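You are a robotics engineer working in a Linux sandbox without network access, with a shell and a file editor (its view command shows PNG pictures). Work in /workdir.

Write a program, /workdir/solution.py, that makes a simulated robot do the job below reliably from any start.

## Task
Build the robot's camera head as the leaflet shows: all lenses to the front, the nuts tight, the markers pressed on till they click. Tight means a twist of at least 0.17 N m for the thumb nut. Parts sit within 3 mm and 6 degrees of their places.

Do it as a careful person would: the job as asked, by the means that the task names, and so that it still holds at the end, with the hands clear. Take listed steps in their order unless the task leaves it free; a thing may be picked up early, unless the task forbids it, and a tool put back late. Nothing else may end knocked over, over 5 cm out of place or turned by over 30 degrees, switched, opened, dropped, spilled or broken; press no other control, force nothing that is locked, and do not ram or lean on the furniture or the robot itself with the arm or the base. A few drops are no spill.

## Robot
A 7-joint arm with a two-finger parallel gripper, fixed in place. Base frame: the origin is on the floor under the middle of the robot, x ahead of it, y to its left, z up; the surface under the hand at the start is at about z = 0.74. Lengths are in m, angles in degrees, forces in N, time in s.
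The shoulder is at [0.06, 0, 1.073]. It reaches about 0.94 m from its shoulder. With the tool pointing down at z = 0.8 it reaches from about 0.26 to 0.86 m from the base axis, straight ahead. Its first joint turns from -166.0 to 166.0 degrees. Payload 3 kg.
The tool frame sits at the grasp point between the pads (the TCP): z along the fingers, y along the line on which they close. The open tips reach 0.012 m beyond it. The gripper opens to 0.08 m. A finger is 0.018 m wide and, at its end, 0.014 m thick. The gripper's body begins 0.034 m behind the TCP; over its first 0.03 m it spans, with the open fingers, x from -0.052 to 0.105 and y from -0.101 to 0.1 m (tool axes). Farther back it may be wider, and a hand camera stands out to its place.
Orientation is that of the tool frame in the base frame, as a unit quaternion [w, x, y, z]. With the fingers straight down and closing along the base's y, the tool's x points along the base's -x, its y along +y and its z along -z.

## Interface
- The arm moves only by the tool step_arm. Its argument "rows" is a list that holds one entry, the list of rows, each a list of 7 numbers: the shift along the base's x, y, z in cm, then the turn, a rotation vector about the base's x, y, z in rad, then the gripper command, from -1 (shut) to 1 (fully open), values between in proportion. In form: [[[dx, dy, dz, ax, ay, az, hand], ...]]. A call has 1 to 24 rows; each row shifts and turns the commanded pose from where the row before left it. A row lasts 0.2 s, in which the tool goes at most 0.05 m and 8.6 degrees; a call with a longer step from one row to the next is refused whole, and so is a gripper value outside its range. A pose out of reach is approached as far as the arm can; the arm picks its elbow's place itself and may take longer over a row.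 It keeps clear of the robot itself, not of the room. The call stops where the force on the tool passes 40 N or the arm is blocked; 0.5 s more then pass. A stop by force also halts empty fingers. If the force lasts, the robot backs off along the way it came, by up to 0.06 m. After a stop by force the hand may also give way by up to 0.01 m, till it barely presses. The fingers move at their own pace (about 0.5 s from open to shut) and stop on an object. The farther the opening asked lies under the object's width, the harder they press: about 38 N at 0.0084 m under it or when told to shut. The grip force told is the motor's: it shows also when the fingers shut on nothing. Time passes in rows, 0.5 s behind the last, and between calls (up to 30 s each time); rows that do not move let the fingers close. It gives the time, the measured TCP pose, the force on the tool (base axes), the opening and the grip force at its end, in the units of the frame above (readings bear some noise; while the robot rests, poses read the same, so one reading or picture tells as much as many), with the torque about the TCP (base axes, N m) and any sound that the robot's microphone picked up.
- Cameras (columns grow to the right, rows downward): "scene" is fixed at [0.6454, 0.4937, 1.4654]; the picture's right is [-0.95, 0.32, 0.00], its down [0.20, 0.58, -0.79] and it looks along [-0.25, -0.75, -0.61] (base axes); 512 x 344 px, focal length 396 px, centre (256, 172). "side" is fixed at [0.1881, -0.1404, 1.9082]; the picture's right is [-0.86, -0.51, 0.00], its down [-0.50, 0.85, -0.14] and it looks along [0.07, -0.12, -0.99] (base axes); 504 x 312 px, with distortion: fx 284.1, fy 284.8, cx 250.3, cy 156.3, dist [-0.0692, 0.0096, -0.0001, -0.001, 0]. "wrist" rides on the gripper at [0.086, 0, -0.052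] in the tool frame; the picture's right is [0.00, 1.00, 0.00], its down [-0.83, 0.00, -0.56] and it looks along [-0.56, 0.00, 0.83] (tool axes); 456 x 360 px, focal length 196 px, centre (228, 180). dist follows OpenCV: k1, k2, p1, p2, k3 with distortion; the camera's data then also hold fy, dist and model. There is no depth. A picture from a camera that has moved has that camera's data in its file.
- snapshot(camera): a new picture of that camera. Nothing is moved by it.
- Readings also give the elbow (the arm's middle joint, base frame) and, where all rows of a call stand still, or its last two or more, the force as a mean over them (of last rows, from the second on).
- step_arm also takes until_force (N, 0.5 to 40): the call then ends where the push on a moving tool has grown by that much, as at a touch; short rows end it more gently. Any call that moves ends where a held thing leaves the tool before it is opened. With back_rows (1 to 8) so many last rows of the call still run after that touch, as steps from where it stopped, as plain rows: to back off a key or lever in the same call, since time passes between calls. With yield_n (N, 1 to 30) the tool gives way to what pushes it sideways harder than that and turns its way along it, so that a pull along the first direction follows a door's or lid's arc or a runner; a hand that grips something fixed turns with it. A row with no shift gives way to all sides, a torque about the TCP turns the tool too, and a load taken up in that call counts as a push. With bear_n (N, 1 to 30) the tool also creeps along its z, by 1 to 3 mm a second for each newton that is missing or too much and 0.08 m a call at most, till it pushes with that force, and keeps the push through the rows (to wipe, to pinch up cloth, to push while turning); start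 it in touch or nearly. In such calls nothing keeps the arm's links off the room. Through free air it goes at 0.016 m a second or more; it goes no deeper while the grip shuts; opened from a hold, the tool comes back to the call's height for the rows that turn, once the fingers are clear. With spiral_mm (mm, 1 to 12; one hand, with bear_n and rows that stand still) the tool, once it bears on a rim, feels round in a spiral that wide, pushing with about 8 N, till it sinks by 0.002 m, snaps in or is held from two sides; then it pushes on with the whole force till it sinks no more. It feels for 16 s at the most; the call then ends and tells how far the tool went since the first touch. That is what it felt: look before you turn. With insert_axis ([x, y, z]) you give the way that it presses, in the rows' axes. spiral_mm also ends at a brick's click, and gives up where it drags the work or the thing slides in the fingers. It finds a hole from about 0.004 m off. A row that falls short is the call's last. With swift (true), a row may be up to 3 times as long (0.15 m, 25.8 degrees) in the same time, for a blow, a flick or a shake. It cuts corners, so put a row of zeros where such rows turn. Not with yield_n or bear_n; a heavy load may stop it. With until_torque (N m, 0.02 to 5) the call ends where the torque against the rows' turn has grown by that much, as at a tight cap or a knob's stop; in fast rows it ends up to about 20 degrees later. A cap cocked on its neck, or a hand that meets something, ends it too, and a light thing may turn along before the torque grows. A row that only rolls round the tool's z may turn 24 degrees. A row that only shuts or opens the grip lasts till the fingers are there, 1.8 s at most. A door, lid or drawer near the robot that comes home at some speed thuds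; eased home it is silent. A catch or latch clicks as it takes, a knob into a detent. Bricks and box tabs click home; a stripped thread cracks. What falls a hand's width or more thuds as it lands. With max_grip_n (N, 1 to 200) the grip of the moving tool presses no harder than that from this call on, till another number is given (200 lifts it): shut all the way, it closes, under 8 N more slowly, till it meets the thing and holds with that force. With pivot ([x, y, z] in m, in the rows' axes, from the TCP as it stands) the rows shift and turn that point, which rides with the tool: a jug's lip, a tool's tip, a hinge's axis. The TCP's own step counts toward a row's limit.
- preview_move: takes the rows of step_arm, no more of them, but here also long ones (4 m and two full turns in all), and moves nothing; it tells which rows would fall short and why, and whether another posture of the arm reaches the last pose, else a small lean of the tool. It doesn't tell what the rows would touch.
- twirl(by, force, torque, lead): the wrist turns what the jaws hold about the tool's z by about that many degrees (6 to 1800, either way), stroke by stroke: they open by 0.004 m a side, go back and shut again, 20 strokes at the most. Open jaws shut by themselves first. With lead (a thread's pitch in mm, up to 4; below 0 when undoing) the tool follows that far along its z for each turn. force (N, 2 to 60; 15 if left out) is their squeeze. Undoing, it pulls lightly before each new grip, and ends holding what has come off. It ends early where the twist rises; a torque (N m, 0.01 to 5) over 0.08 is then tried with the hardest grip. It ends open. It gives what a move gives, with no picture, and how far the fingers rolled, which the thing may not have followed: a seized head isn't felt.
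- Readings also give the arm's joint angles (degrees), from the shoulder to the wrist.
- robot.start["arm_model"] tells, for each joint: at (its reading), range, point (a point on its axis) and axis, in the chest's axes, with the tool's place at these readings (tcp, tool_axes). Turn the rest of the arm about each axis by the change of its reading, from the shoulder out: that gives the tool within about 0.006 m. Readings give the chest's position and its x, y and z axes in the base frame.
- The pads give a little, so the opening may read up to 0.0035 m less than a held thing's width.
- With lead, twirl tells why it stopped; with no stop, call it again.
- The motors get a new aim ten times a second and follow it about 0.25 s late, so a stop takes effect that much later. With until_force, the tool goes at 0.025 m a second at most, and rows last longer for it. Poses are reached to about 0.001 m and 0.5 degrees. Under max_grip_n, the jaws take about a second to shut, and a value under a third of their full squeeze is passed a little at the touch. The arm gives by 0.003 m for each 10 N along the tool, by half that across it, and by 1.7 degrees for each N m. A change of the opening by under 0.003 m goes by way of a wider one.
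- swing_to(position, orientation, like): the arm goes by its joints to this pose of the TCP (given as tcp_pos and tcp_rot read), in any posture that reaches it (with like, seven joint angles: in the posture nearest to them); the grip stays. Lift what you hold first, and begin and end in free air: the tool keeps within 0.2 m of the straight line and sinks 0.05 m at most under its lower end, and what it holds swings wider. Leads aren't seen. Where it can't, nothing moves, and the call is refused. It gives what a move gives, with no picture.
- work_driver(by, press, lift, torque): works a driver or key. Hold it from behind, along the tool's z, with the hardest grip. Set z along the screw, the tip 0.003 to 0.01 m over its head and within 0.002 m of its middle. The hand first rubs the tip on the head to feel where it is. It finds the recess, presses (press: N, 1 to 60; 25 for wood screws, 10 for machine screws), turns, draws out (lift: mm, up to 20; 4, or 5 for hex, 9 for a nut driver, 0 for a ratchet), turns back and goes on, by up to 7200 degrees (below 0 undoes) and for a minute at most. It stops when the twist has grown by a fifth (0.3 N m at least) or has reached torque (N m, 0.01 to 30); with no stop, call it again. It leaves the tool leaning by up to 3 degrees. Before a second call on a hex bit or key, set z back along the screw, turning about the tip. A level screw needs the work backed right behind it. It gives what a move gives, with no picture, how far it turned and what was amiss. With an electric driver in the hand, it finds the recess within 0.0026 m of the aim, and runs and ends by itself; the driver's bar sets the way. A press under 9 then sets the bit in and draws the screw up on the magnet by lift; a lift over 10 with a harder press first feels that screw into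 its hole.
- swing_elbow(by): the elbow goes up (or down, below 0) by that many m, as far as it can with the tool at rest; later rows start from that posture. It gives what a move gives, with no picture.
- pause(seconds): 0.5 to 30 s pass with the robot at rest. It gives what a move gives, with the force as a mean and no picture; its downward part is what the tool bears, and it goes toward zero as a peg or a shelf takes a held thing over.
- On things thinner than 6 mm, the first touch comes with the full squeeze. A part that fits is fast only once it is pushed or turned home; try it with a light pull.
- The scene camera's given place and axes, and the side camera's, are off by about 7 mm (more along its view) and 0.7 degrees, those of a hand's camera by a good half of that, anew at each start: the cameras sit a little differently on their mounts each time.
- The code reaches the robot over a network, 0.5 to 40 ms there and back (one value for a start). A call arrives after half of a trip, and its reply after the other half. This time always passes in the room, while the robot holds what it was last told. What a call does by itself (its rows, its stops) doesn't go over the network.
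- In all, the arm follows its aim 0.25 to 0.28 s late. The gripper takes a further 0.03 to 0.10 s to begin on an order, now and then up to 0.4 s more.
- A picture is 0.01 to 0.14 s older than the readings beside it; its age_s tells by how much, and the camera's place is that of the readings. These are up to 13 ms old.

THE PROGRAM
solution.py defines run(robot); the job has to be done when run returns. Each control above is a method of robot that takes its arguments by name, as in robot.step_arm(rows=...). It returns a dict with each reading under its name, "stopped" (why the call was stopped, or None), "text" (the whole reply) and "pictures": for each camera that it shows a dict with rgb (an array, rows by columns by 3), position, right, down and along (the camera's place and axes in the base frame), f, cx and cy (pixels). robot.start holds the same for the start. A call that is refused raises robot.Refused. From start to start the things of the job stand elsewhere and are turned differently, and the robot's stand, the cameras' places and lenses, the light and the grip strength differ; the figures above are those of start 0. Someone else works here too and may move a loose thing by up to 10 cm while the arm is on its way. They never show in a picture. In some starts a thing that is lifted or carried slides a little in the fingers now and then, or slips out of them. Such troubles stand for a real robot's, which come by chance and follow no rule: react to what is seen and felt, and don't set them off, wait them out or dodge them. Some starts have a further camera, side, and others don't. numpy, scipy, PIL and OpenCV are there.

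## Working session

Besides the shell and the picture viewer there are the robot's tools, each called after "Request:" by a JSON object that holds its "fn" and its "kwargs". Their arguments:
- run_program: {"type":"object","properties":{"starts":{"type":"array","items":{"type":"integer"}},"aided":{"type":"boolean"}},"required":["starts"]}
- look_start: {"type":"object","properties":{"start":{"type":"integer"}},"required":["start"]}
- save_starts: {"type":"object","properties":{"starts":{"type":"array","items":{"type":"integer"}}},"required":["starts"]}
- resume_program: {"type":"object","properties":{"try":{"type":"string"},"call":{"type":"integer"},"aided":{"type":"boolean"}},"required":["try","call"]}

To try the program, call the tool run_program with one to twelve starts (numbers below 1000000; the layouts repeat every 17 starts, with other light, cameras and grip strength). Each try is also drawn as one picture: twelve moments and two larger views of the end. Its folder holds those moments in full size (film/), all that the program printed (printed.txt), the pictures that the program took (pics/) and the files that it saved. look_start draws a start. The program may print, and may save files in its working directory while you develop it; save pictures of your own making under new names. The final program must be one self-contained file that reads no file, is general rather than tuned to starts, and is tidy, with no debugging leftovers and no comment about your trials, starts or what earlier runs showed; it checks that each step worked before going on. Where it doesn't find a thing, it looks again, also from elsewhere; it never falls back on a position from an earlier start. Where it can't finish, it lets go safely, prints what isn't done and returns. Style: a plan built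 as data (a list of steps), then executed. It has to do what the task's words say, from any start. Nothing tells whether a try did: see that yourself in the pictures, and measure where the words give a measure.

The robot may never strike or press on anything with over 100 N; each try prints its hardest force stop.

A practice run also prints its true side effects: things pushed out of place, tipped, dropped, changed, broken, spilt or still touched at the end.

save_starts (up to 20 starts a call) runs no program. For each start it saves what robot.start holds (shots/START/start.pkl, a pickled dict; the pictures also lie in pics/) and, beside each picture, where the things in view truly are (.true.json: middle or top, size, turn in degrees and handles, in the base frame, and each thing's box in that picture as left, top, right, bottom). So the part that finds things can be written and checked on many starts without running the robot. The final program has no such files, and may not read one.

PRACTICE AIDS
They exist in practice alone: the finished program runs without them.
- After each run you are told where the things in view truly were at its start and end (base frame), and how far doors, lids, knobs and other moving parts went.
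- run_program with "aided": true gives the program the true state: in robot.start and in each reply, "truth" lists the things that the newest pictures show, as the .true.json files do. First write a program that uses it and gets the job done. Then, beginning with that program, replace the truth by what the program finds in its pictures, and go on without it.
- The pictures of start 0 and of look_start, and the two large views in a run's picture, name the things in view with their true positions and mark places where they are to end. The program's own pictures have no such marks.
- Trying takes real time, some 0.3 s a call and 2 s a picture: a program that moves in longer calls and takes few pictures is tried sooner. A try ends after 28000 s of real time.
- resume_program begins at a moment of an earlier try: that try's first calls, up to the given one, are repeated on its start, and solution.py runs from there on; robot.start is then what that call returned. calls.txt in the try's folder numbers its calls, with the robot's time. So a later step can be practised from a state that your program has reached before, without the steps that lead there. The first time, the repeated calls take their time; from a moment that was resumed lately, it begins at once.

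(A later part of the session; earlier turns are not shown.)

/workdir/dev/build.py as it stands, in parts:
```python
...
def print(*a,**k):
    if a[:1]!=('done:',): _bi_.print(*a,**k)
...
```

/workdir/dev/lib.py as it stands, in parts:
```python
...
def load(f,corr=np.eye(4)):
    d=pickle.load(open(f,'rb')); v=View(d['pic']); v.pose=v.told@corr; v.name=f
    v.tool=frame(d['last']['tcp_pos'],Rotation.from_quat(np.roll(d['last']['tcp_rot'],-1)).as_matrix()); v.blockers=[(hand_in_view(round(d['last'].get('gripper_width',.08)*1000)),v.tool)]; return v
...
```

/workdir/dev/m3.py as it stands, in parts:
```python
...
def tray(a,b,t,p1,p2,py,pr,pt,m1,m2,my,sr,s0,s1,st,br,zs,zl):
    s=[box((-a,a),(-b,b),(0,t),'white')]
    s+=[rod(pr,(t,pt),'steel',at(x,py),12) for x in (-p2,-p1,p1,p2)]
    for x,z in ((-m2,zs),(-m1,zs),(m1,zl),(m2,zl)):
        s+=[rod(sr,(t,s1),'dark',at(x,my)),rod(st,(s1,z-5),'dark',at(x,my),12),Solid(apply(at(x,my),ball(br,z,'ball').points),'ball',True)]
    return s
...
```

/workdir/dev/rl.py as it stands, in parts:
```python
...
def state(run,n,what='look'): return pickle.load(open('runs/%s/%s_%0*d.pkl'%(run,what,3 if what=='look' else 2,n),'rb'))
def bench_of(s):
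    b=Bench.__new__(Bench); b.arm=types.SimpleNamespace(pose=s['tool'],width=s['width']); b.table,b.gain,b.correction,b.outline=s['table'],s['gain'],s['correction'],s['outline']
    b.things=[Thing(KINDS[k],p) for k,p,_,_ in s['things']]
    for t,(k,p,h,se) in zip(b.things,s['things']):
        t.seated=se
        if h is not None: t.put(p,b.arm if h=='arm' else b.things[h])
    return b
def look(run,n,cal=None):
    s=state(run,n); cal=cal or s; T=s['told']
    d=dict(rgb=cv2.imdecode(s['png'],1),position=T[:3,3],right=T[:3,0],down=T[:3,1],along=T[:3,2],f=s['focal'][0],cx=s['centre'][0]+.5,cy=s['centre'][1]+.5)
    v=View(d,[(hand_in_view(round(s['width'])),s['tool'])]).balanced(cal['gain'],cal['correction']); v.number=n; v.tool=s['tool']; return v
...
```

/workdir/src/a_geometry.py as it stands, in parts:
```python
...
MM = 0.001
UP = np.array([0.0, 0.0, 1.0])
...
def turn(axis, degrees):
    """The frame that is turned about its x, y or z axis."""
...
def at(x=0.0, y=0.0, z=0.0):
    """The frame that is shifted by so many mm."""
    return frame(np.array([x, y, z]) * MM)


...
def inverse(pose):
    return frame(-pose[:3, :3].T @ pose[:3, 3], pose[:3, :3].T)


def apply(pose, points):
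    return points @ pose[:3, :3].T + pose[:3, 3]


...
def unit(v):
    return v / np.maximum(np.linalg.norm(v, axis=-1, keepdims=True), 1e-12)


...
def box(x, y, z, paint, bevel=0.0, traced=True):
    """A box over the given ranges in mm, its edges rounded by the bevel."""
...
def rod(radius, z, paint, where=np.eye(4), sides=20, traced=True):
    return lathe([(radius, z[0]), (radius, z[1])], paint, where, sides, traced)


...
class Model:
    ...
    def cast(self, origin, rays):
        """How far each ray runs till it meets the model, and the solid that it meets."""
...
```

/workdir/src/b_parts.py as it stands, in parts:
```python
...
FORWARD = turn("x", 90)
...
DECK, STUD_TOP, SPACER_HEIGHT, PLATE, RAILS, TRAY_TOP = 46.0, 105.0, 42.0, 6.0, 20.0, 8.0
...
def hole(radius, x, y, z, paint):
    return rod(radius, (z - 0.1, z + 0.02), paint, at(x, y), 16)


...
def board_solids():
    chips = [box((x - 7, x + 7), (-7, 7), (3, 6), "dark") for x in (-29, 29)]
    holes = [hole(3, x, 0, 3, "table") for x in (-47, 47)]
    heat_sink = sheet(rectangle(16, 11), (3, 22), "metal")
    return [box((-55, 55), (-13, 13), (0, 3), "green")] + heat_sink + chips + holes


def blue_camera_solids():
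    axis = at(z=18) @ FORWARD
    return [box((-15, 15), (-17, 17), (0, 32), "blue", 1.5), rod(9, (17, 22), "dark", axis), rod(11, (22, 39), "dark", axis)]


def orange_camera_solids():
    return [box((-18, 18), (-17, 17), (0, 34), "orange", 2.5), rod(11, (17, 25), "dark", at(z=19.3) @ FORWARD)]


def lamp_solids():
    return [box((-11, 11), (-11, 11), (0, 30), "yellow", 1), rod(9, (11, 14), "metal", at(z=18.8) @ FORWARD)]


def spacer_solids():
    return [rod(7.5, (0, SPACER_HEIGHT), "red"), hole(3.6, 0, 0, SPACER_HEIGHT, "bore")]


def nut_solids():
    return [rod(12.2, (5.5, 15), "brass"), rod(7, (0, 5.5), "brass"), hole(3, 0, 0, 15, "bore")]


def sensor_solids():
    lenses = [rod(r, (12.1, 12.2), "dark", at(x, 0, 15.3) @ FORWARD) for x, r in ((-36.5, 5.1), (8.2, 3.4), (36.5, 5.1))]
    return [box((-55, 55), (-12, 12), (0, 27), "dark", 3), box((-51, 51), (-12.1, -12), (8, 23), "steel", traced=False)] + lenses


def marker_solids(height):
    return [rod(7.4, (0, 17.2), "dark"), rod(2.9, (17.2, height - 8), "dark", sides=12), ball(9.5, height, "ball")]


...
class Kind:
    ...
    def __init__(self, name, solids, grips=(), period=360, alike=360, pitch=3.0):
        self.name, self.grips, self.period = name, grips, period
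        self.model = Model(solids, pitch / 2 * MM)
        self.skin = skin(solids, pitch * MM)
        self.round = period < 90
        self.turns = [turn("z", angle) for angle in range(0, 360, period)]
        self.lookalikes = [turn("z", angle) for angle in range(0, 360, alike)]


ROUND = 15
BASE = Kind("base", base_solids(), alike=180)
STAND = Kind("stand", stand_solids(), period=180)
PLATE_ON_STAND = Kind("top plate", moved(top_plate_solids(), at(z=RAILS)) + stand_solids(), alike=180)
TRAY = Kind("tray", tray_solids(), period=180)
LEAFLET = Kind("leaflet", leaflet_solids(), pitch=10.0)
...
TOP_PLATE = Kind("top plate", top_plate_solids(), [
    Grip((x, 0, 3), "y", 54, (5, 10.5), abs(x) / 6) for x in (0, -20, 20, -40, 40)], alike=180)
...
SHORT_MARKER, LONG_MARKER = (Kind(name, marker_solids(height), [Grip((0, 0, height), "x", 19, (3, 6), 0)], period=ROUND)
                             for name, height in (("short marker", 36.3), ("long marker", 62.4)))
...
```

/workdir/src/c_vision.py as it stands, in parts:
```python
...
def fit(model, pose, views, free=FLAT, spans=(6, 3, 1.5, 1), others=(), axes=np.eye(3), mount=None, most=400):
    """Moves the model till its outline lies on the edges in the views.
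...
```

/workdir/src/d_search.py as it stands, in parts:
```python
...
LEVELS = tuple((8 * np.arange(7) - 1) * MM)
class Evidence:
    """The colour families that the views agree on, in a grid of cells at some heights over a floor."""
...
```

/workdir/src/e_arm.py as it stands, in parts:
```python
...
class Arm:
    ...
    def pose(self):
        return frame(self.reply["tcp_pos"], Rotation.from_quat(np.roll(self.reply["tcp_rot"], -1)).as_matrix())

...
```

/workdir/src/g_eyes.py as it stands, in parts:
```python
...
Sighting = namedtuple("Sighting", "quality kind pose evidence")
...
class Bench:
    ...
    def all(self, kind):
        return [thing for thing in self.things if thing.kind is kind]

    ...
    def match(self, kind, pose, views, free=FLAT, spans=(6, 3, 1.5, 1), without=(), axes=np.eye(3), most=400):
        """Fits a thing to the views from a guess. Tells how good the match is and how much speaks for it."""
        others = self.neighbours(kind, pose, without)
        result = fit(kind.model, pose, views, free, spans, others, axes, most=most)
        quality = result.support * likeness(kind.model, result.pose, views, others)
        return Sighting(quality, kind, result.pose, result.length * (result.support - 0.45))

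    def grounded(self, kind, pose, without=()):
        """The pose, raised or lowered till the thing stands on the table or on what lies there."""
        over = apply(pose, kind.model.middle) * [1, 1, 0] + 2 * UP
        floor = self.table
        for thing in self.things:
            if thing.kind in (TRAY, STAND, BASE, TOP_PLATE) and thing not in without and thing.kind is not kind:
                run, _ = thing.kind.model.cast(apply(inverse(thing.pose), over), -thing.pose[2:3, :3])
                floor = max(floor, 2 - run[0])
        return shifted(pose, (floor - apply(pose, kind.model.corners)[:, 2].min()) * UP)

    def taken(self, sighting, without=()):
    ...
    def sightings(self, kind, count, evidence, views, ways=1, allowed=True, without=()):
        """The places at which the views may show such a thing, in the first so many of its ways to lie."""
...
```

```bash
cd /workdir && ls shots/2 shots/2/pics runs/020_start2 | head -80; python - <<'E'
import json
for s in (2,6,1):
    import glob
    for f in sorted(glob.glob(f'shots/{s}/pics/*scene*.true.json')):
        d=json.load(open(f))
        print(s,f); 
        for t in (d if isinstance(d,list) else d.get('things',d)): print('  ',str(t)[:200])
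E
```

```text
runs/020_start2:
calls.txt
film
film.png
look_001.pkl
look_002.pkl
look_003.pkl
look_004.pkl
look_005.pkl
look_006.pkl
look_007.pkl
look_008.pkl
look_009.pkl
look_010.pkl
look_011.pkl
look_012.pkl
look_013.pkl
look_014.pkl
look_015.pkl
look_016.pkl
look_017.pkl
look_018.pkl
look_019.pkl
look_020.pkl
pics
printed.txt
solution.py

shots/2:
pics
start.pkl

shots/2/pics:
000_scene.json
000_scene.png
000_scene.true.json
000_side.json
000_side.png
000_side.true.json
000_wrist.json
000_wrist.png
000_wrist.true.json
2 shots/2/pics/000_scene.true.json
   {'name': 'head base', 'centre': [0.442, 0.537, 0.793], 'size': [0.24, 0.148, 0.105], 'yaw': -32.0, 'tilt': 0, 'foot_top_z': [0.74, 0.845], 'box': [181, 117, 239, 182]}
   {'name': 'blue camera', 'centre': [0.328, 0.69, 0.756], 'size': [0.03, 0.056, 0.032], 'yaw': -50.0, 'tilt': 0, 'foot_top_z': [0.74, 0.772], 'box': [156, 182, 176, 199]}
   {'name': 'blue camera', 'centre': [0.269, 0.754, 0.756], 'size': [0.03, 0.056, 0.032], 'yaw': -79.0, 'tilt': 0, 'foot_top_z': [0.74, 0.772], 'box': [137, 198, 151, 218]}
   {'name': 'orange camera', 'centre': [0.212, 0.84, 0.757], 'size': [0.036, 0.042, 0.034], 'yaw': -20.0, 'tilt': 0, 'foot_top_z': [0.74, 0.774], 'box': [103, 219, 122, 238]}
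   {'name': 'circuit board', 'centre': [0.031, 0.765, 0.751], 'size': [0.11, 0.026, 0.022], 'yaw': 87.0, 'tilt': 0, 'foot_top_z': [0.74, 0.762], 'box': [123, 271, 169, 289]}
   {'name': 'spacer', 'centre': [0.129, 0.455, 0.761], 'size': [0.015, 0.015, 0.042], 'yaw': 87.0, 'tilt': 0, 'foot_top_z': [0.74, 0.782], 'box': [257, 219, 263, 233]}
   {'name': 'spacer', 'centre': [0.285, 0.505, 0.761], 'size': [0.015, 0.015, 0.042], 'yaw': -62.0, 'tilt': 0, 'foot_top_z': [0.74, 0.782], 'box': [228, 184, 234, 198]}
   {'name': 'spacer', 'centre': [0.179, 0.428, 0.761], 'size': [0.015, 0.015, 0.042], 'yaw': 51.0, 'tilt': 0, 'foot_top_z': [0.74, 0.782], 'box': [263, 204, 268, 219]}
   {'name': 'spacer', 'centre': [0.063, 0.585, 0.761], 'size': [0.015, 0.015, 0.042], 'yaw': -20.0, 'tilt': 0, 'foot_top_z': [0.74, 0.782], 'box': [213, 245, 220, 261]}
   {'name': 'top plate', 'centre': [0.644, 0.332, 0.768], 'size': [0.24, 0.088, 0.016], 'yaw': -56.0, 'tilt': 0, 'foot_top_z': [0.76, 0.776], 'box': [227, 113, 268, 136]}
   {'name': 'depth sensor', 'centre': [0.328, 0.391, 0.753], 'size': [0.11, 0.024, 0.027], 'yaw': -173.0, 'tilt': 0, 'foot_top_z': [0.74, 0.767], 'box': [256, 164, 276, 193]}
   {'name': 'yellow lamp', 'centre': [0.578, 0.058, 0.755], 'size': [0.022, 0.025, 0.03], 'yaw': -28.0, 'tilt': 0, 'foot_top_z': [0.74, 0.77], 'box': [335, 113, 344, 124]}
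   {'name': 'yellow lamp', 'centre': [0.423, 0.313, 0.755], 'size': [0.022, 0.025, 0.03], 'yaw': -66.0, 'tilt': 0, 'foot_top_z': [0.74, 0.77], 'box': [277, 149, 287, 161]}
   {'name': 'thumb nut', 'centre': [0.353, 0.306, 0.747], 'size': [0.024, 0.024, 0.015], 'yaw': -100.0, 'tilt': 0, 'foot_top_z': [0.74, 0.755], 'box': [286, 166, 294, 173]}
   {'name': 'thumb nut', 'centre': [0.507, 0.304, 0.747], 'size': [0.024, 0.024, 0.015], 'yaw': 31.0, 'tilt': 0, 'foot_top_z': [0.74, 0.755], 'box': [274, 137, 282, 144]}
   {'name': 'thumb nut', 'centre': [0.536, 0.255, 0.747], 'size': [0.024, 0.024, 0.015], 'yaw': -62.0, 'tilt': 0, 'foot_top_z': [0.74, 0.755], 'box': [286, 131, 293, 137]}
6 shots/6/pics/000_scene.true.json
   {'name': 'head base', 'centre': [0.601, 0.408, 0.793], 'size': [0.24, 0.148, 0.105], 'yaw': -128.0, 'tilt': 0, 'foot_top_z': [0.74, 0.845], 'box': [254, 117, 328, 186]}
   {'name': 'blue camera', 'centre': [0.546, 0.595, 0.756], 'size': [0.03, 0.056, 0.032], 'yaw': 120.0, 'tilt': 0, 'foot_top_z': [0.74, 0.772], 'box': [257, 124, 276, 140]}
   {'name': 'blue camera', 'centre': [0.519, 0.494, 0.756], 'size': [0.03, 0.056, 0.032], 'yaw': -43.0, 'tilt': 0, 'foot_top_z': [0.74, 0.772], 'box': [251, 139, 270, 156]}
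   {'name': 'orange camera', 'centre': [0.478, 0.731, 0.757], 'size': [0.036, 0.042, 0.034], 'yaw': -69.0, 'tilt': 0, 'foot_top_z': [0.74, 0.774], 'box': [236, 103, 251, 118]}
   {'name': 'circuit board', 'centre': [0.214, 0.57, 0.751], 'size': [0.11, 0.026, 0.022], 'yaw': -124.0, 'tilt': 0, 'foot_top_z': [0.74, 0.762], 'box': [142, 133, 173, 153]}
   {'name': 'spacer', 'centre': [0.287, 0.531, 0.761], 'size': [0.015, 0.015, 0.042], 'yaw': -89.0, 'tilt': 0, 'foot_top_z': [0.74, 0.782], 'box': [177, 136, 183, 151]}
   {'name': 'spacer', 'centre': [0.367, 0.711, 0.761], 'size': [0.015, 0.015, 0.042], 'yaw': -32.0, 'tilt': 0, 'foot_top_z': [0.74, 0.782], 'box': [207, 107, 212, 120]}
   {'name': 'spacer', 'centre': [0.4, 0.663, 0.761], 'size': [0.015, 0.015, 0.042], 'yaw': 100.0, 'tilt': 0, 'foot_top_z': [0.74, 0.782], 'box': [217, 113, 222, 127]}
   {'name': 'spacer', 'centre': [0.373, 0.515, 0.761], 'size': [0.015, 0.015, 0.042], 'yaw': -130.0, 'tilt': 0, 'foot_top_z': [0.74, 0.782], 'box': [206, 138, 212, 153]}
   {'name': 'top plate', 'centre': [0.861, 0.205, 0.768], 'size': [0.24, 0.088, 0.016], 'yaw': -49.0, 'tilt': 0, 'foot_top_z': [0.76, 0.776], 'box': [360, 178, 473, 245]}
   {'name': 'depth sensor', 'centre': [0.459, 0.244, 0.753], 'size': [0.11, 0.024, 0.027], 'yaw': -44.0, 'tilt': 0, 'foot_top_z': [0.74, 0.767], 'box': [223, 192, 263, 223]}
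   {'name': 'yellow lamp', 'centre': [0.72, -0.047, 0.755], 'size': [0.022, 0.025, 0.03], 'yaw': -165.0, 'tilt': 0, 'foot_top_z': [0.74, 0.77], 'box': [380, 293, 399, 314]}
   {'name': 'yellow lamp', 'centre': [0.761, 0.372, 0.755], 'size': [0.022, 0.025, 0.03], 'yaw': 163.0, 'tilt': 0, 'foot_top_z': [0.74, 0.77], 'box': [349, 164, 359, 178]}
   {'name': 'thumb nut', 'centre': [0.645, 0.22, 0.747], 'size': [0.024, 0.024, 0.015], 'yaw': 61.0, 'tilt': 0, 'foot_top_z': [0.74, 0.755], 'box': [316, 207, 327, 217]}
   {'name': 'thumb nut', 'centre': [0.563, 0.153, 0.747], 'size': [0.024, 0.024, 0.015], 'yaw': 66.0, 'tilt': 0, 'foot_top_z': [0.74, 0.755], 'box': [285, 228, 297, 238]}
   {'name': 'thumb nut', 'centre': [0.727, 0.104, 0.747], 'size': [0.024, 0.024, 0.015], 'yaw': -32.0, 'tilt': 0, 'foot_top_z': [0.74, 0.755], 'box': [363, 240, 375, 251]}
1 shots/1/pics/000_scene.true.json
   {'name': 'head base', 'centre': [0.534, 0.01, 0.793], 'size': [0.24, 0.148, 0.105], 'yaw': 168.0, 'tilt': 0, 'foot_top_z': [0.74, 0.845], 'box': [161, 122, 262, 202]}
   {'name': 'blue camera', 'centre': [0.565, 0.148, 0.756], 'size': [0.03, 0.056, 0.032], 'yaw': -64.0, 'tilt': 0, 'foot_top_z': [0.74, 0.772], 'box': [154, 201, 182, 220]}
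   {'name': 'blue camera', 'centre': [0.53, 0.245, 0.756], 'size': [0.03, 0.056, 0.032], 'yaw': -69.0, 'tilt': 0, 'foot_top_z': [0.74, 0.772], 'box': [141, 238, 172, 259]}
   {'name': 'orange camera', 'centre': [0.625, 0.322, 0.757], 'size': [0.036, 0.042, 0.034], 'yaw': 42.0, 'tilt': 0, 'foot_top_z': [0.74, 0.774], 'box': [84, 249, 107, 275]}
   {'name': 'circuit board', 'centre': [0.333, 0.206, 0.751], 'size': [0.11, 0.026, 0.022], 'yaw': 119.0, 'tilt': 0, 'foot_top_z': [0.74, 0.762], 'box': [244, 250, 260, 299]}
   {'name': 'spacer', 'centre': [0.348, 0.313, 0.761], 'size': [0.015, 0.015, 0.042], 'yaw': 132.0, 'tilt': 0, 'foot_top_z': [0.74, 0.782], 'box': [215, 301, 224, 320]}
   {'name': 'spacer', 'centre': [0.499, 0.357, 0.761], 'size': [0.015, 0.015, 0.042], 'yaw': 164.0, 'tilt': 0, 'foot_top_z': [0.74, 0.782], 'box': [130, 289, 143, 307]}
   {'name': 'spacer', 'centre': [0.509, 0.143, 0.761], 'size': [0.015, 0.015, 0.042], 'yaw': 87.0, 'tilt': 0, 'foot_top_z': [0.74, 0.782], 'box': [187, 207, 196, 224]}
   {'name': 'spacer', 'centre': [0.674, 0.162, 0.761], 'size': [0.015, 0.015, 0.042], 'yaw': -146.0, 'tilt': 0, 'foot_top_z': [0.74, 0.782], 'box': [119, 189, 130, 206]}
   {'name': 'top plate', 'centre': [0.613, -0.293, 0.768], 'size': [0.24, 0.088, 0.016], 'yaw': -107.0, 'tilt': 0, 'foot_top_z': [0.76, 0.776], 'box': [198, 80, 276, 124]}
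   {'name': 'depth sensor', 'centre': [0.569, -0.497, 0.753], 'size': [0.11, 0.024, 0.027], 'yaw': -24.0, 'tilt': 0, 'foot_top_z': [0.74, 0.767], 'box': [274, 68, 293, 78]}
   {'name': 'yellow lamp', 'centre': [0.384, -0.352, 0.755], 'size': [0.022, 0.025, 0.03], 'yaw': -176.0, 'tilt': 0, 'foot_top_z': [0.74, 0.77], 'box': [314, 103, 324, 117]}
   {'name': 'yellow lamp', 'centre': [0.365, -0.432, 0.755], 'size': [0.022, 0.025, 0.03], 'yaw': -112.0, 'tilt': 0, 'foot_top_z': [0.74, 0.77], 'box': [328, 90, 339, 104]}
   {'name': 'thumb nut', 'centre': [0.427, -0.127, 0.747], 'size': [0.024, 0.024, 0.015], 'yaw': 124.0, 'tilt': 0, 'foot_top_z': [0.74, 0.755], 'box': [269, 151, 279, 160]}
   {'name': 'thumb nut', 'centre': [0.417, -0.215, 0.747], 'size': [0.024, 0.024, 0.015], 'yaw': -80.0, 'tilt': 0, 'foot_top_z': [0.74, 0.755], 'box': [286, 132, 295, 141]}
   {'name': 'thumb nut', 'centre': [0.421, -0.292, 0.747], 'size': [0.024, 0.024, 0.015], 'yaw': -75.0, 'tilt': 0, 'foot_top_z': [0.74, 0.755], 'box': [295, 116, 304, 124]}
```

```bash
cd /workdir && tail -30 runs/020_start2/printed.txt | cut -c1-200; ls runs/020_start2/look* | tail -5
```

```text
  36   58.4   match tray [17] q 0.82 e 217 d [-0.3 0.8 0.0|0.0 0.0 -0.1] 
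  40   62.4   match tray [18] q 0.88 e 238 d [-0.0 -1.0 0.0|0.0 0.0 0.0] 
  44   67.8   match tray [19] q 0.76 e 190 d [0.3 0.9 0.0|0.0 0.0 -0.1] 
  48   76.1   match tray [20] q 0.81 e 212 d [0.1 -1.4 0.0|0.0 0.0 0.2] 
  48   76.1 MISHAP the markers are not on their tray
Traceback (most recent call last):
  File "solution.py", line 1578, in run
    try: _run(robot)
         ~~~~^^^^^^^
  File "solution.py", line 1512, in run
    worker.survey([LEAFLET, BASE, TRAY, PLATE_ON_STAND, *parts])
    ~~~~~~~~~~~~~^^^^^^^^^^^^^^^^^^^^^^^^^^^^^^^^^^^^^^^^^^^^^^^
  File "solution.py", line 1540, in g
    r=f(self,*a,**k)
  File "solution.py", line 1289, in survey
    return self.sort_out()
           ~~~~~~~~~~~~~^^
  File "solution.py", line 1306, in sort_out
    raise Mishap("the markers are not on their tray")
<run_path>.Mishap: the markers are not on their tray
runs/020_start2/look_016.pkl
runs/020_start2/look_017.pkl
runs/020_start2/look_018.pkl
runs/020_start2/look_019.pkl
runs/020_start2/look_020.pkl
```

```bash
cd /workdir && python - <<'E'
exec(open('dev/rl.py').read())
ims=[]
for r in ('020_start2','020_start6'):
    fs=sorted(glob.glob('runs/%s/look_*.pkl'%r))[-4:]
    ims.append(np.hstack([look(r,int(f[-7:-4])).rgb.clip(0,255).astype('u1')[...,::-1][:260,60:400] for f in fs]))
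cv2.imwrite('v/a.png',cv2.resize(np.vstack(ims),None,fx=1.4,fy=1.4,interpolation=cv2.INTER_CUBIC))
E
```

```text
(no output)
```

View /workdir/v/a.png

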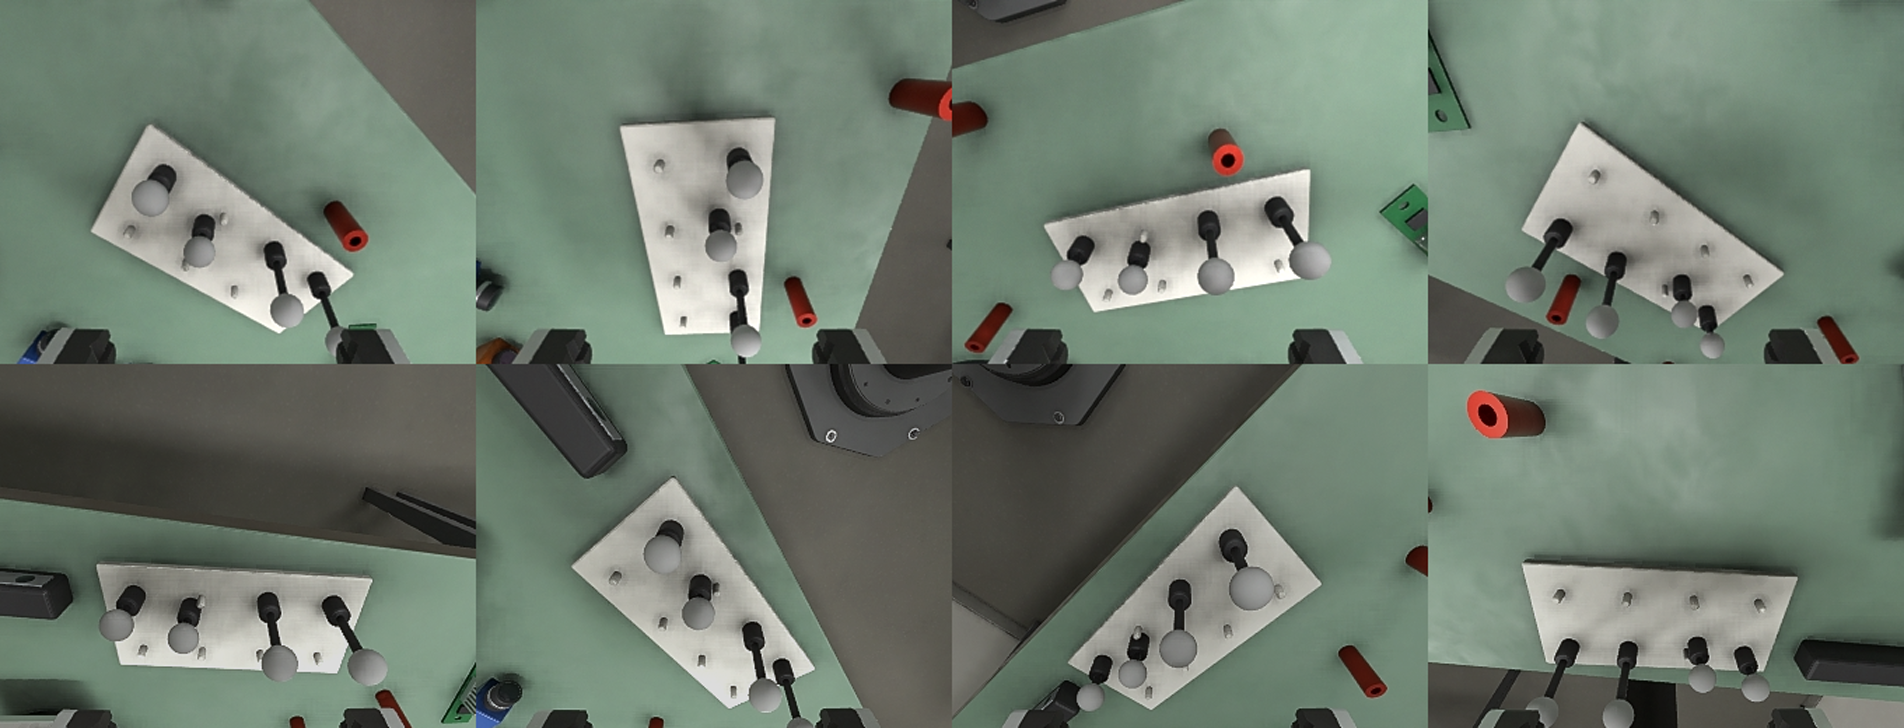

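```bash
cd /workdir && python - <<'E'
import re
def sub(f,a,b):
    s=open(f).read(); assert s.count(a)==1,(f,a,s.count(a)); open(f,'w').write(s.replace(a,b))
f='src/b_parts.py'
sub(f,'''    chips = [box((x - 7, x + 7), (-7, 7), (3, 6), "dark") for x in (-29, 29)]''','''    chips = [box((x - 6.7, x + 6.7), (-6.7, 6.7), (3, 6), "dark") for x in (-29.4, 29.4)]''')
sub(f,'box((-55, 55), (-13, 13), (0, 3), "green")','box((-54.8, 54.8), (-12.7, 12.7), (0, 3), "green")')
sub(f,'''    axis = at(z=18) @ FORWARD
    return [box((-15, 15), (-17, 17), (0, 32), "blue", 1.5), rod(9, (17, 22), "dark", axis), rod(11, (22, 39), "dark", axis)]''','''    axis = at(z=18.3) @ FORWARD
    lens = [rod(9, (16.9, 22), "dark", axis), rod(10.6, (22, 38.8), "dark", axis)]
    return [box((-14.85, 14.85), (-16.9, 16.9), (0, 32.3), "blue", 2)] + lens''')
sub(f,'[box((-18, 18), (-17, 17), (0, 34), "orange", 2.5), rod(11, (17, 25), "dark", at(z=19.3) @ FORWARD)]','[box((-17.85, 17.85), (-16.7, 16.7), (0, 34.3), "orange", 2.5), rod(11, (16.7, 24.6), "dark", at(z=19) @ FORWARD)]')
sub(f,'[box((-11, 11), (-11, 11), (0, 30), "yellow", 1), rod(9, (11, 14), "metal", at(z=18.8) @ FORWARD)]','[box((-11, 11), (-11, 11), (0, 30.2), "yellow", 2), rod(9.1, (11, 14), "metal", at(z=18.9) @ FORWARD)]')
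sub(f,'[rod(7.5, (0, SPACER_HEIGHT), "red"), hole(3.6, 0, 0, SPACER_HEIGHT, "bore")]','[rod(7.3, (0, SPACER_HEIGHT + 0.2), "red"), hole(3.4, 0, 0, SPACER_HEIGHT + 0.2, "bore")]')
sub(f,'[rod(12.2, (5.5, 15), "brass"), rod(7, (0, 5.5), "brass"), hole(3, 0, 0, 15, "bore")]','[rod(12.3, (5.7, 15.1), "brass"), rod(7, (0, 5.7), "brass"), hole(3, 0, 0, 15.1, "bore")]')
sub(f,'''(12.1, 12.2), "dark"''','''(11.8, 11.9), "dark"''')
sub(f,'''    return [box((-55, 55), (-12, 12), (0, 27), "dark", 3), box((-51, 51), (-12.1, -12), (8, 23), "steel", traced=False)] + lenses''','''    window = box((-51, 51), (-11.8, -11.7), (8, 23), "steel", traced=False)
    return [box((-54.7, 54.7), (-11.7, 11.7), (0, 26.6), "dark", 3), window] + lenses''')
sub(f,'[rod(7.4, (0, 17.2), "dark"), rod(2.9, (17.2, height - 8)','[rod(7.3, (0, 17.2), "dark"), rod(2.8, (17.2, height - 8)')
sub(f,'''        self.lookalikes = [turn("z", angle) for angle in range(0, 360, alike)]
''','''        self.lookalikes = [turn("z", angle) for angle in range(0, 360, alike)]

    def turned_like(self, pose, other):
        """The same thing in the same place, its axes as near as they can be to those of another pose."""
        between = inverse(pose) @ other
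        spin = np.degrees(np.arctan2(between[1, 0] - between[0, 1], between[0, 0] + between[1, 1]))
        return pose @ turn("z", spin if self.round else self.period * round(spin / self.period))
''')
f='src/g_eyes.py'
sub(f,'''        return Sighting(quality, kind, result.pose, result.length * (result.support - 0.45))''','''        return Sighting(quality, kind, kind.turned_like(result.pose, pose), result.length * (result.support - 0.45))''')
sub(f,'''        result = fit(kind.model, pose, views, free, spans, others, axes, most=most)
''','''        if kind.round:
            free = free * np.r_[1, 1, 1, np.abs(pose[:3, 2] @ axes) < 0.95]
        result = fit(kind.model, pose, views, free, spans, others, axes, most=most)
''')
sub(f,'''        over = apply(pose, kind.model.middle) * [1, 1, 0] + 2 * UP
        floor = self.table
        for thing in self.things:
            if thing.kind in (TRAY, STAND, BASE, TOP_PLATE) and thing not in without and thing.kind is not kind:
                run, _ = thing.kind.model.cast(apply(inverse(thing.pose), over), -thing.pose[2:3, :3])
                floor = max(floor, 2 - run[0])
''','''        over = apply(pose, kind.model.middle) * [1, 1, 0] + 2 * UP
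        rays = unit(np.array([(x, y, -250) for x in (-1, 1) for y in (-1, 1)]))
        floor = self.table
        for thing in self.things:
            if thing.kind in (TRAY, STAND, BASE, TOP_PLATE) and thing not in without and thing.kind is not kind:
                runs, _ = thing.kind.model.cast(apply(inverse(thing.pose), over), rays @ thing.pose[:3, :3])
                floor = max(floor, 2 - np.sort(runs)[2])
''')
E
cat > dev/t16.py <<'E'
exec(open('dev/rl.py').read())
for r in sys.argv[1:]:
    n=17
    fs=sorted(glob.glob('runs/%s/look_*.pkl'%r))
    st=[state(r,i+1) for i in range(min(len(fs),30))]
    first=next(i for i,s in enumerate(st) if any(t[0]=='STAND' for t in s['things']))
    s=st[first]; b=bench_of(s); tray=b.all(TRAY)[0]
    for nv in (0,1,2,3):
        if nv and (first+nv>len(st) or any('MARKER' in t[0] for t in st[first+nv-1]['things'])): break
        V=[look(r,i+1,s) for i in (range(first,first+nv) if nv else range(first))]
        t0=time.time()
        for fl in (0,8):
            E=Evidence(V,tray.middle,.2,b.table+fl*MM,4*MM,LEVELS)
            out=sorted([x for k in (SHORT_MARKER,LONG_MARKER) for x in b.sightings(k,2,E,V)],key=lambda x:-x.quality)
            print(r,nv,fl,'%.1fs'%(time.time()-t0),' '.join('%s%.2f(%.0f,%.0f,%.0f)'%(x.kind.name[0],x.quality,*((inverse(tray.pose)@x.pose)[:3,3]*1e3)) for x in out[:7]))
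E
python dev/t16.py 020_start2 020_start6 020_start3 020_start1
```

```text
020_start2 0 0 0.8s s0.68(-30,11,8) s0.66(-69,24,8) l0.61(23,24,8) l0.56(69,24,8) s0.32(24,24,8) l0.20(-29,12,8) l0.19(-68,24,8)
020_start2 0 8 1.4s s0.68(-30,11,8) s0.66(-69,24,8) l0.61(23,24,8) l0.56(69,24,8) s0.31(23,24,8) s0.22(69,24,8) l0.20(-29,12,8)
020_start2 1 0 0.2s s0.90(-69,24,8) l0.83(23,24,8) s0.75(-30,11,8) l0.63(70,24,8) l0.28(-69,24,8) s0.26(33,11,8) l0.22(-30,11,8)
020_start2 1 8 0.3s s0.90(-69,24,8) s0.84(-30,11,8) l0.83(23,24,8) l0.66(69,24,8) s0.25(32,11,8) l0.23(-30,11,8) l0.22(-69,26,8)
020_start2 2 0 0.3s s0.86(-69,24,8) s0.83(-30,11,8) l0.75(23,24,8) l0.48(69,24,8) l0.26(-69,24,8) l0.25(-30,11,8) s0.17(32,11,8)
020_start2 2 8 0.6s s0.86(-69,24,8) s0.84(-30,11,8) l0.75(23,24,8) l0.48(69,24,8) l0.26(-69,24,8) s0.26(69,24,8) l0.25(-30,11,8)
020_start2 3 0 0.4s s0.84(-69,24,8) l0.78(23,24,8) l0.60(69,24,8) l0.23(-69,24,8) l0.23(-30,11,8) l0.17(-85,-193,0) s0.15(-28,6,8)
020_start2 3 8 0.8s s0.86(-30,11,8) s0.84(-69,24,8) l0.78(23,24,8) l0.60(69,24,8) s0.26(69,23,8) l0.23(-69,24,8) l0.23(-30,11,8)
020_start6 0 0 0.7s l0.80(23,24,8) s0.78(-31,16,8) s0.77(-69,24,8) l0.73(69,24,8) l0.27(-30,16,8) l0.24(-69,24,8) s0.20(28,14,8)
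020_start6 0 8 1.2s l0.80(23,24,8) s0.78(-31,16,8) s0.76(-69,24,8) l0.73(69,24,8) s0.36(23,24,8) l0.27(-30,16,8) l0.24(-69,24,8)
020_start6 1 0 0.2s l0.76(23,23,8) s0.61(-69,23,8) s0.25(33,-3,8) s0.23(97,-14,0) l0.21(75,15,8) s0.16(-37,2,8) s0.14(77,6,8)
020_start6 1 8 0.4s s0.90(-30,16,8) l0.76(23,23,8) s0.73(-69,23,8) l0.40(71,20,8) s0.26(33,-3,8) s0.25(97,-10,0) s0.20(30,23,8)
020_start6 2 0 0.3s s0.87(-30,16,8) l0.76(23,24,8) s0.72(-69,24,8) l0.21(-30,16,8) l0.20(-69,24,8) l0.16(74,17,8) s0.10(35,-7,8)
020_start6 2 8 0.6s s0.87(-30,16,8) l0.76(23,24,8) s0.72(-69,24,8) l0.64(69,24,8) l0.21(-30,16,8) l0.20(-69,24,8) s0.16(30,23,8)
020_start6 3 0 0.4s s0.84(-30,16,8) l0.79(23,24,8) l0.71(69,23,8) s0.70(-69,24,8) l0.19(-69,24,8) l0.19(-30,16,8) s0.14(63,11,8)
020_start6 3 8 0.8s s0.85(-30,16,8) l0.79(23,24,8) l0.71(69,23,8) s0.70(-69,24,8) l0.19(-69,24,8) l0.19(-30,16,8) s0.10(6,6,8)
020_start3 0 0 0.8s s0.67(-68,24,8) s0.64(-23,24,8) l0.56(69,24,8) l0.55(23,24,8) s0.31(70,24,8) l0.17(-22,24,8) l0.15(-68,24,8)
020_start3 0 8 1.6s s0.66(-68,24,8) s0.64(-23,24,8) l0.56(69,24,8) l0.55(23,24,8) s0.32(69,24,8) s0.28(23,24,8) l0.17(-22,24,8)
020_start3 1 0 0.2s l0.68(24,23,8) s0.35(-70,20,8) s0.31(-22,18,8) l0.23(-23,23,8) l0.22(81,13,8) l0.20(-69,23,8) s0.15(36,8,8)
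020_start3 1 8 0.4s l0.68(24,23,8) s0.68(-23,23,8) s0.67(-69,23,8) l0.31(78,16,8) l0.24(-23,23,8) s0.22(40,-2,8) l0.20(-69,23,8)
020_start1 0 0 0.7s s0.74(-69,24,8) l0.73(23,24,8) s0.71(-23,24,8) l0.68(69,24,8) s0.25(25,23,8) s0.23(-23,101,0) l0.19(-23,24,8)
020_start1 0 8 1.4s l0.73(23,24,8) s0.73(-69,24,8) s0.71(-23,24,8) l0.68(69,24,8) s0.36(69,24,8) s0.25(25,23,8) l0.19(-23,24,8)
020_start1 1 0 0.2s l0.86(23,24,8) s0.76(-69,24,8) l0.51(73,21,8) l0.30(-23,24,8) l0.27(-69,24,8) s0.26(-20,19,8) s0.24(34,8,8)
020_start1 1 8 0.4s l0.86(23,24,8) s0.83(-69,24,8) s0.78(-23,24,8) l0.69(69,24,8) s0.31(-22,100,0) l0.27(-23,24,8) l0.27(-69,24,8)
```

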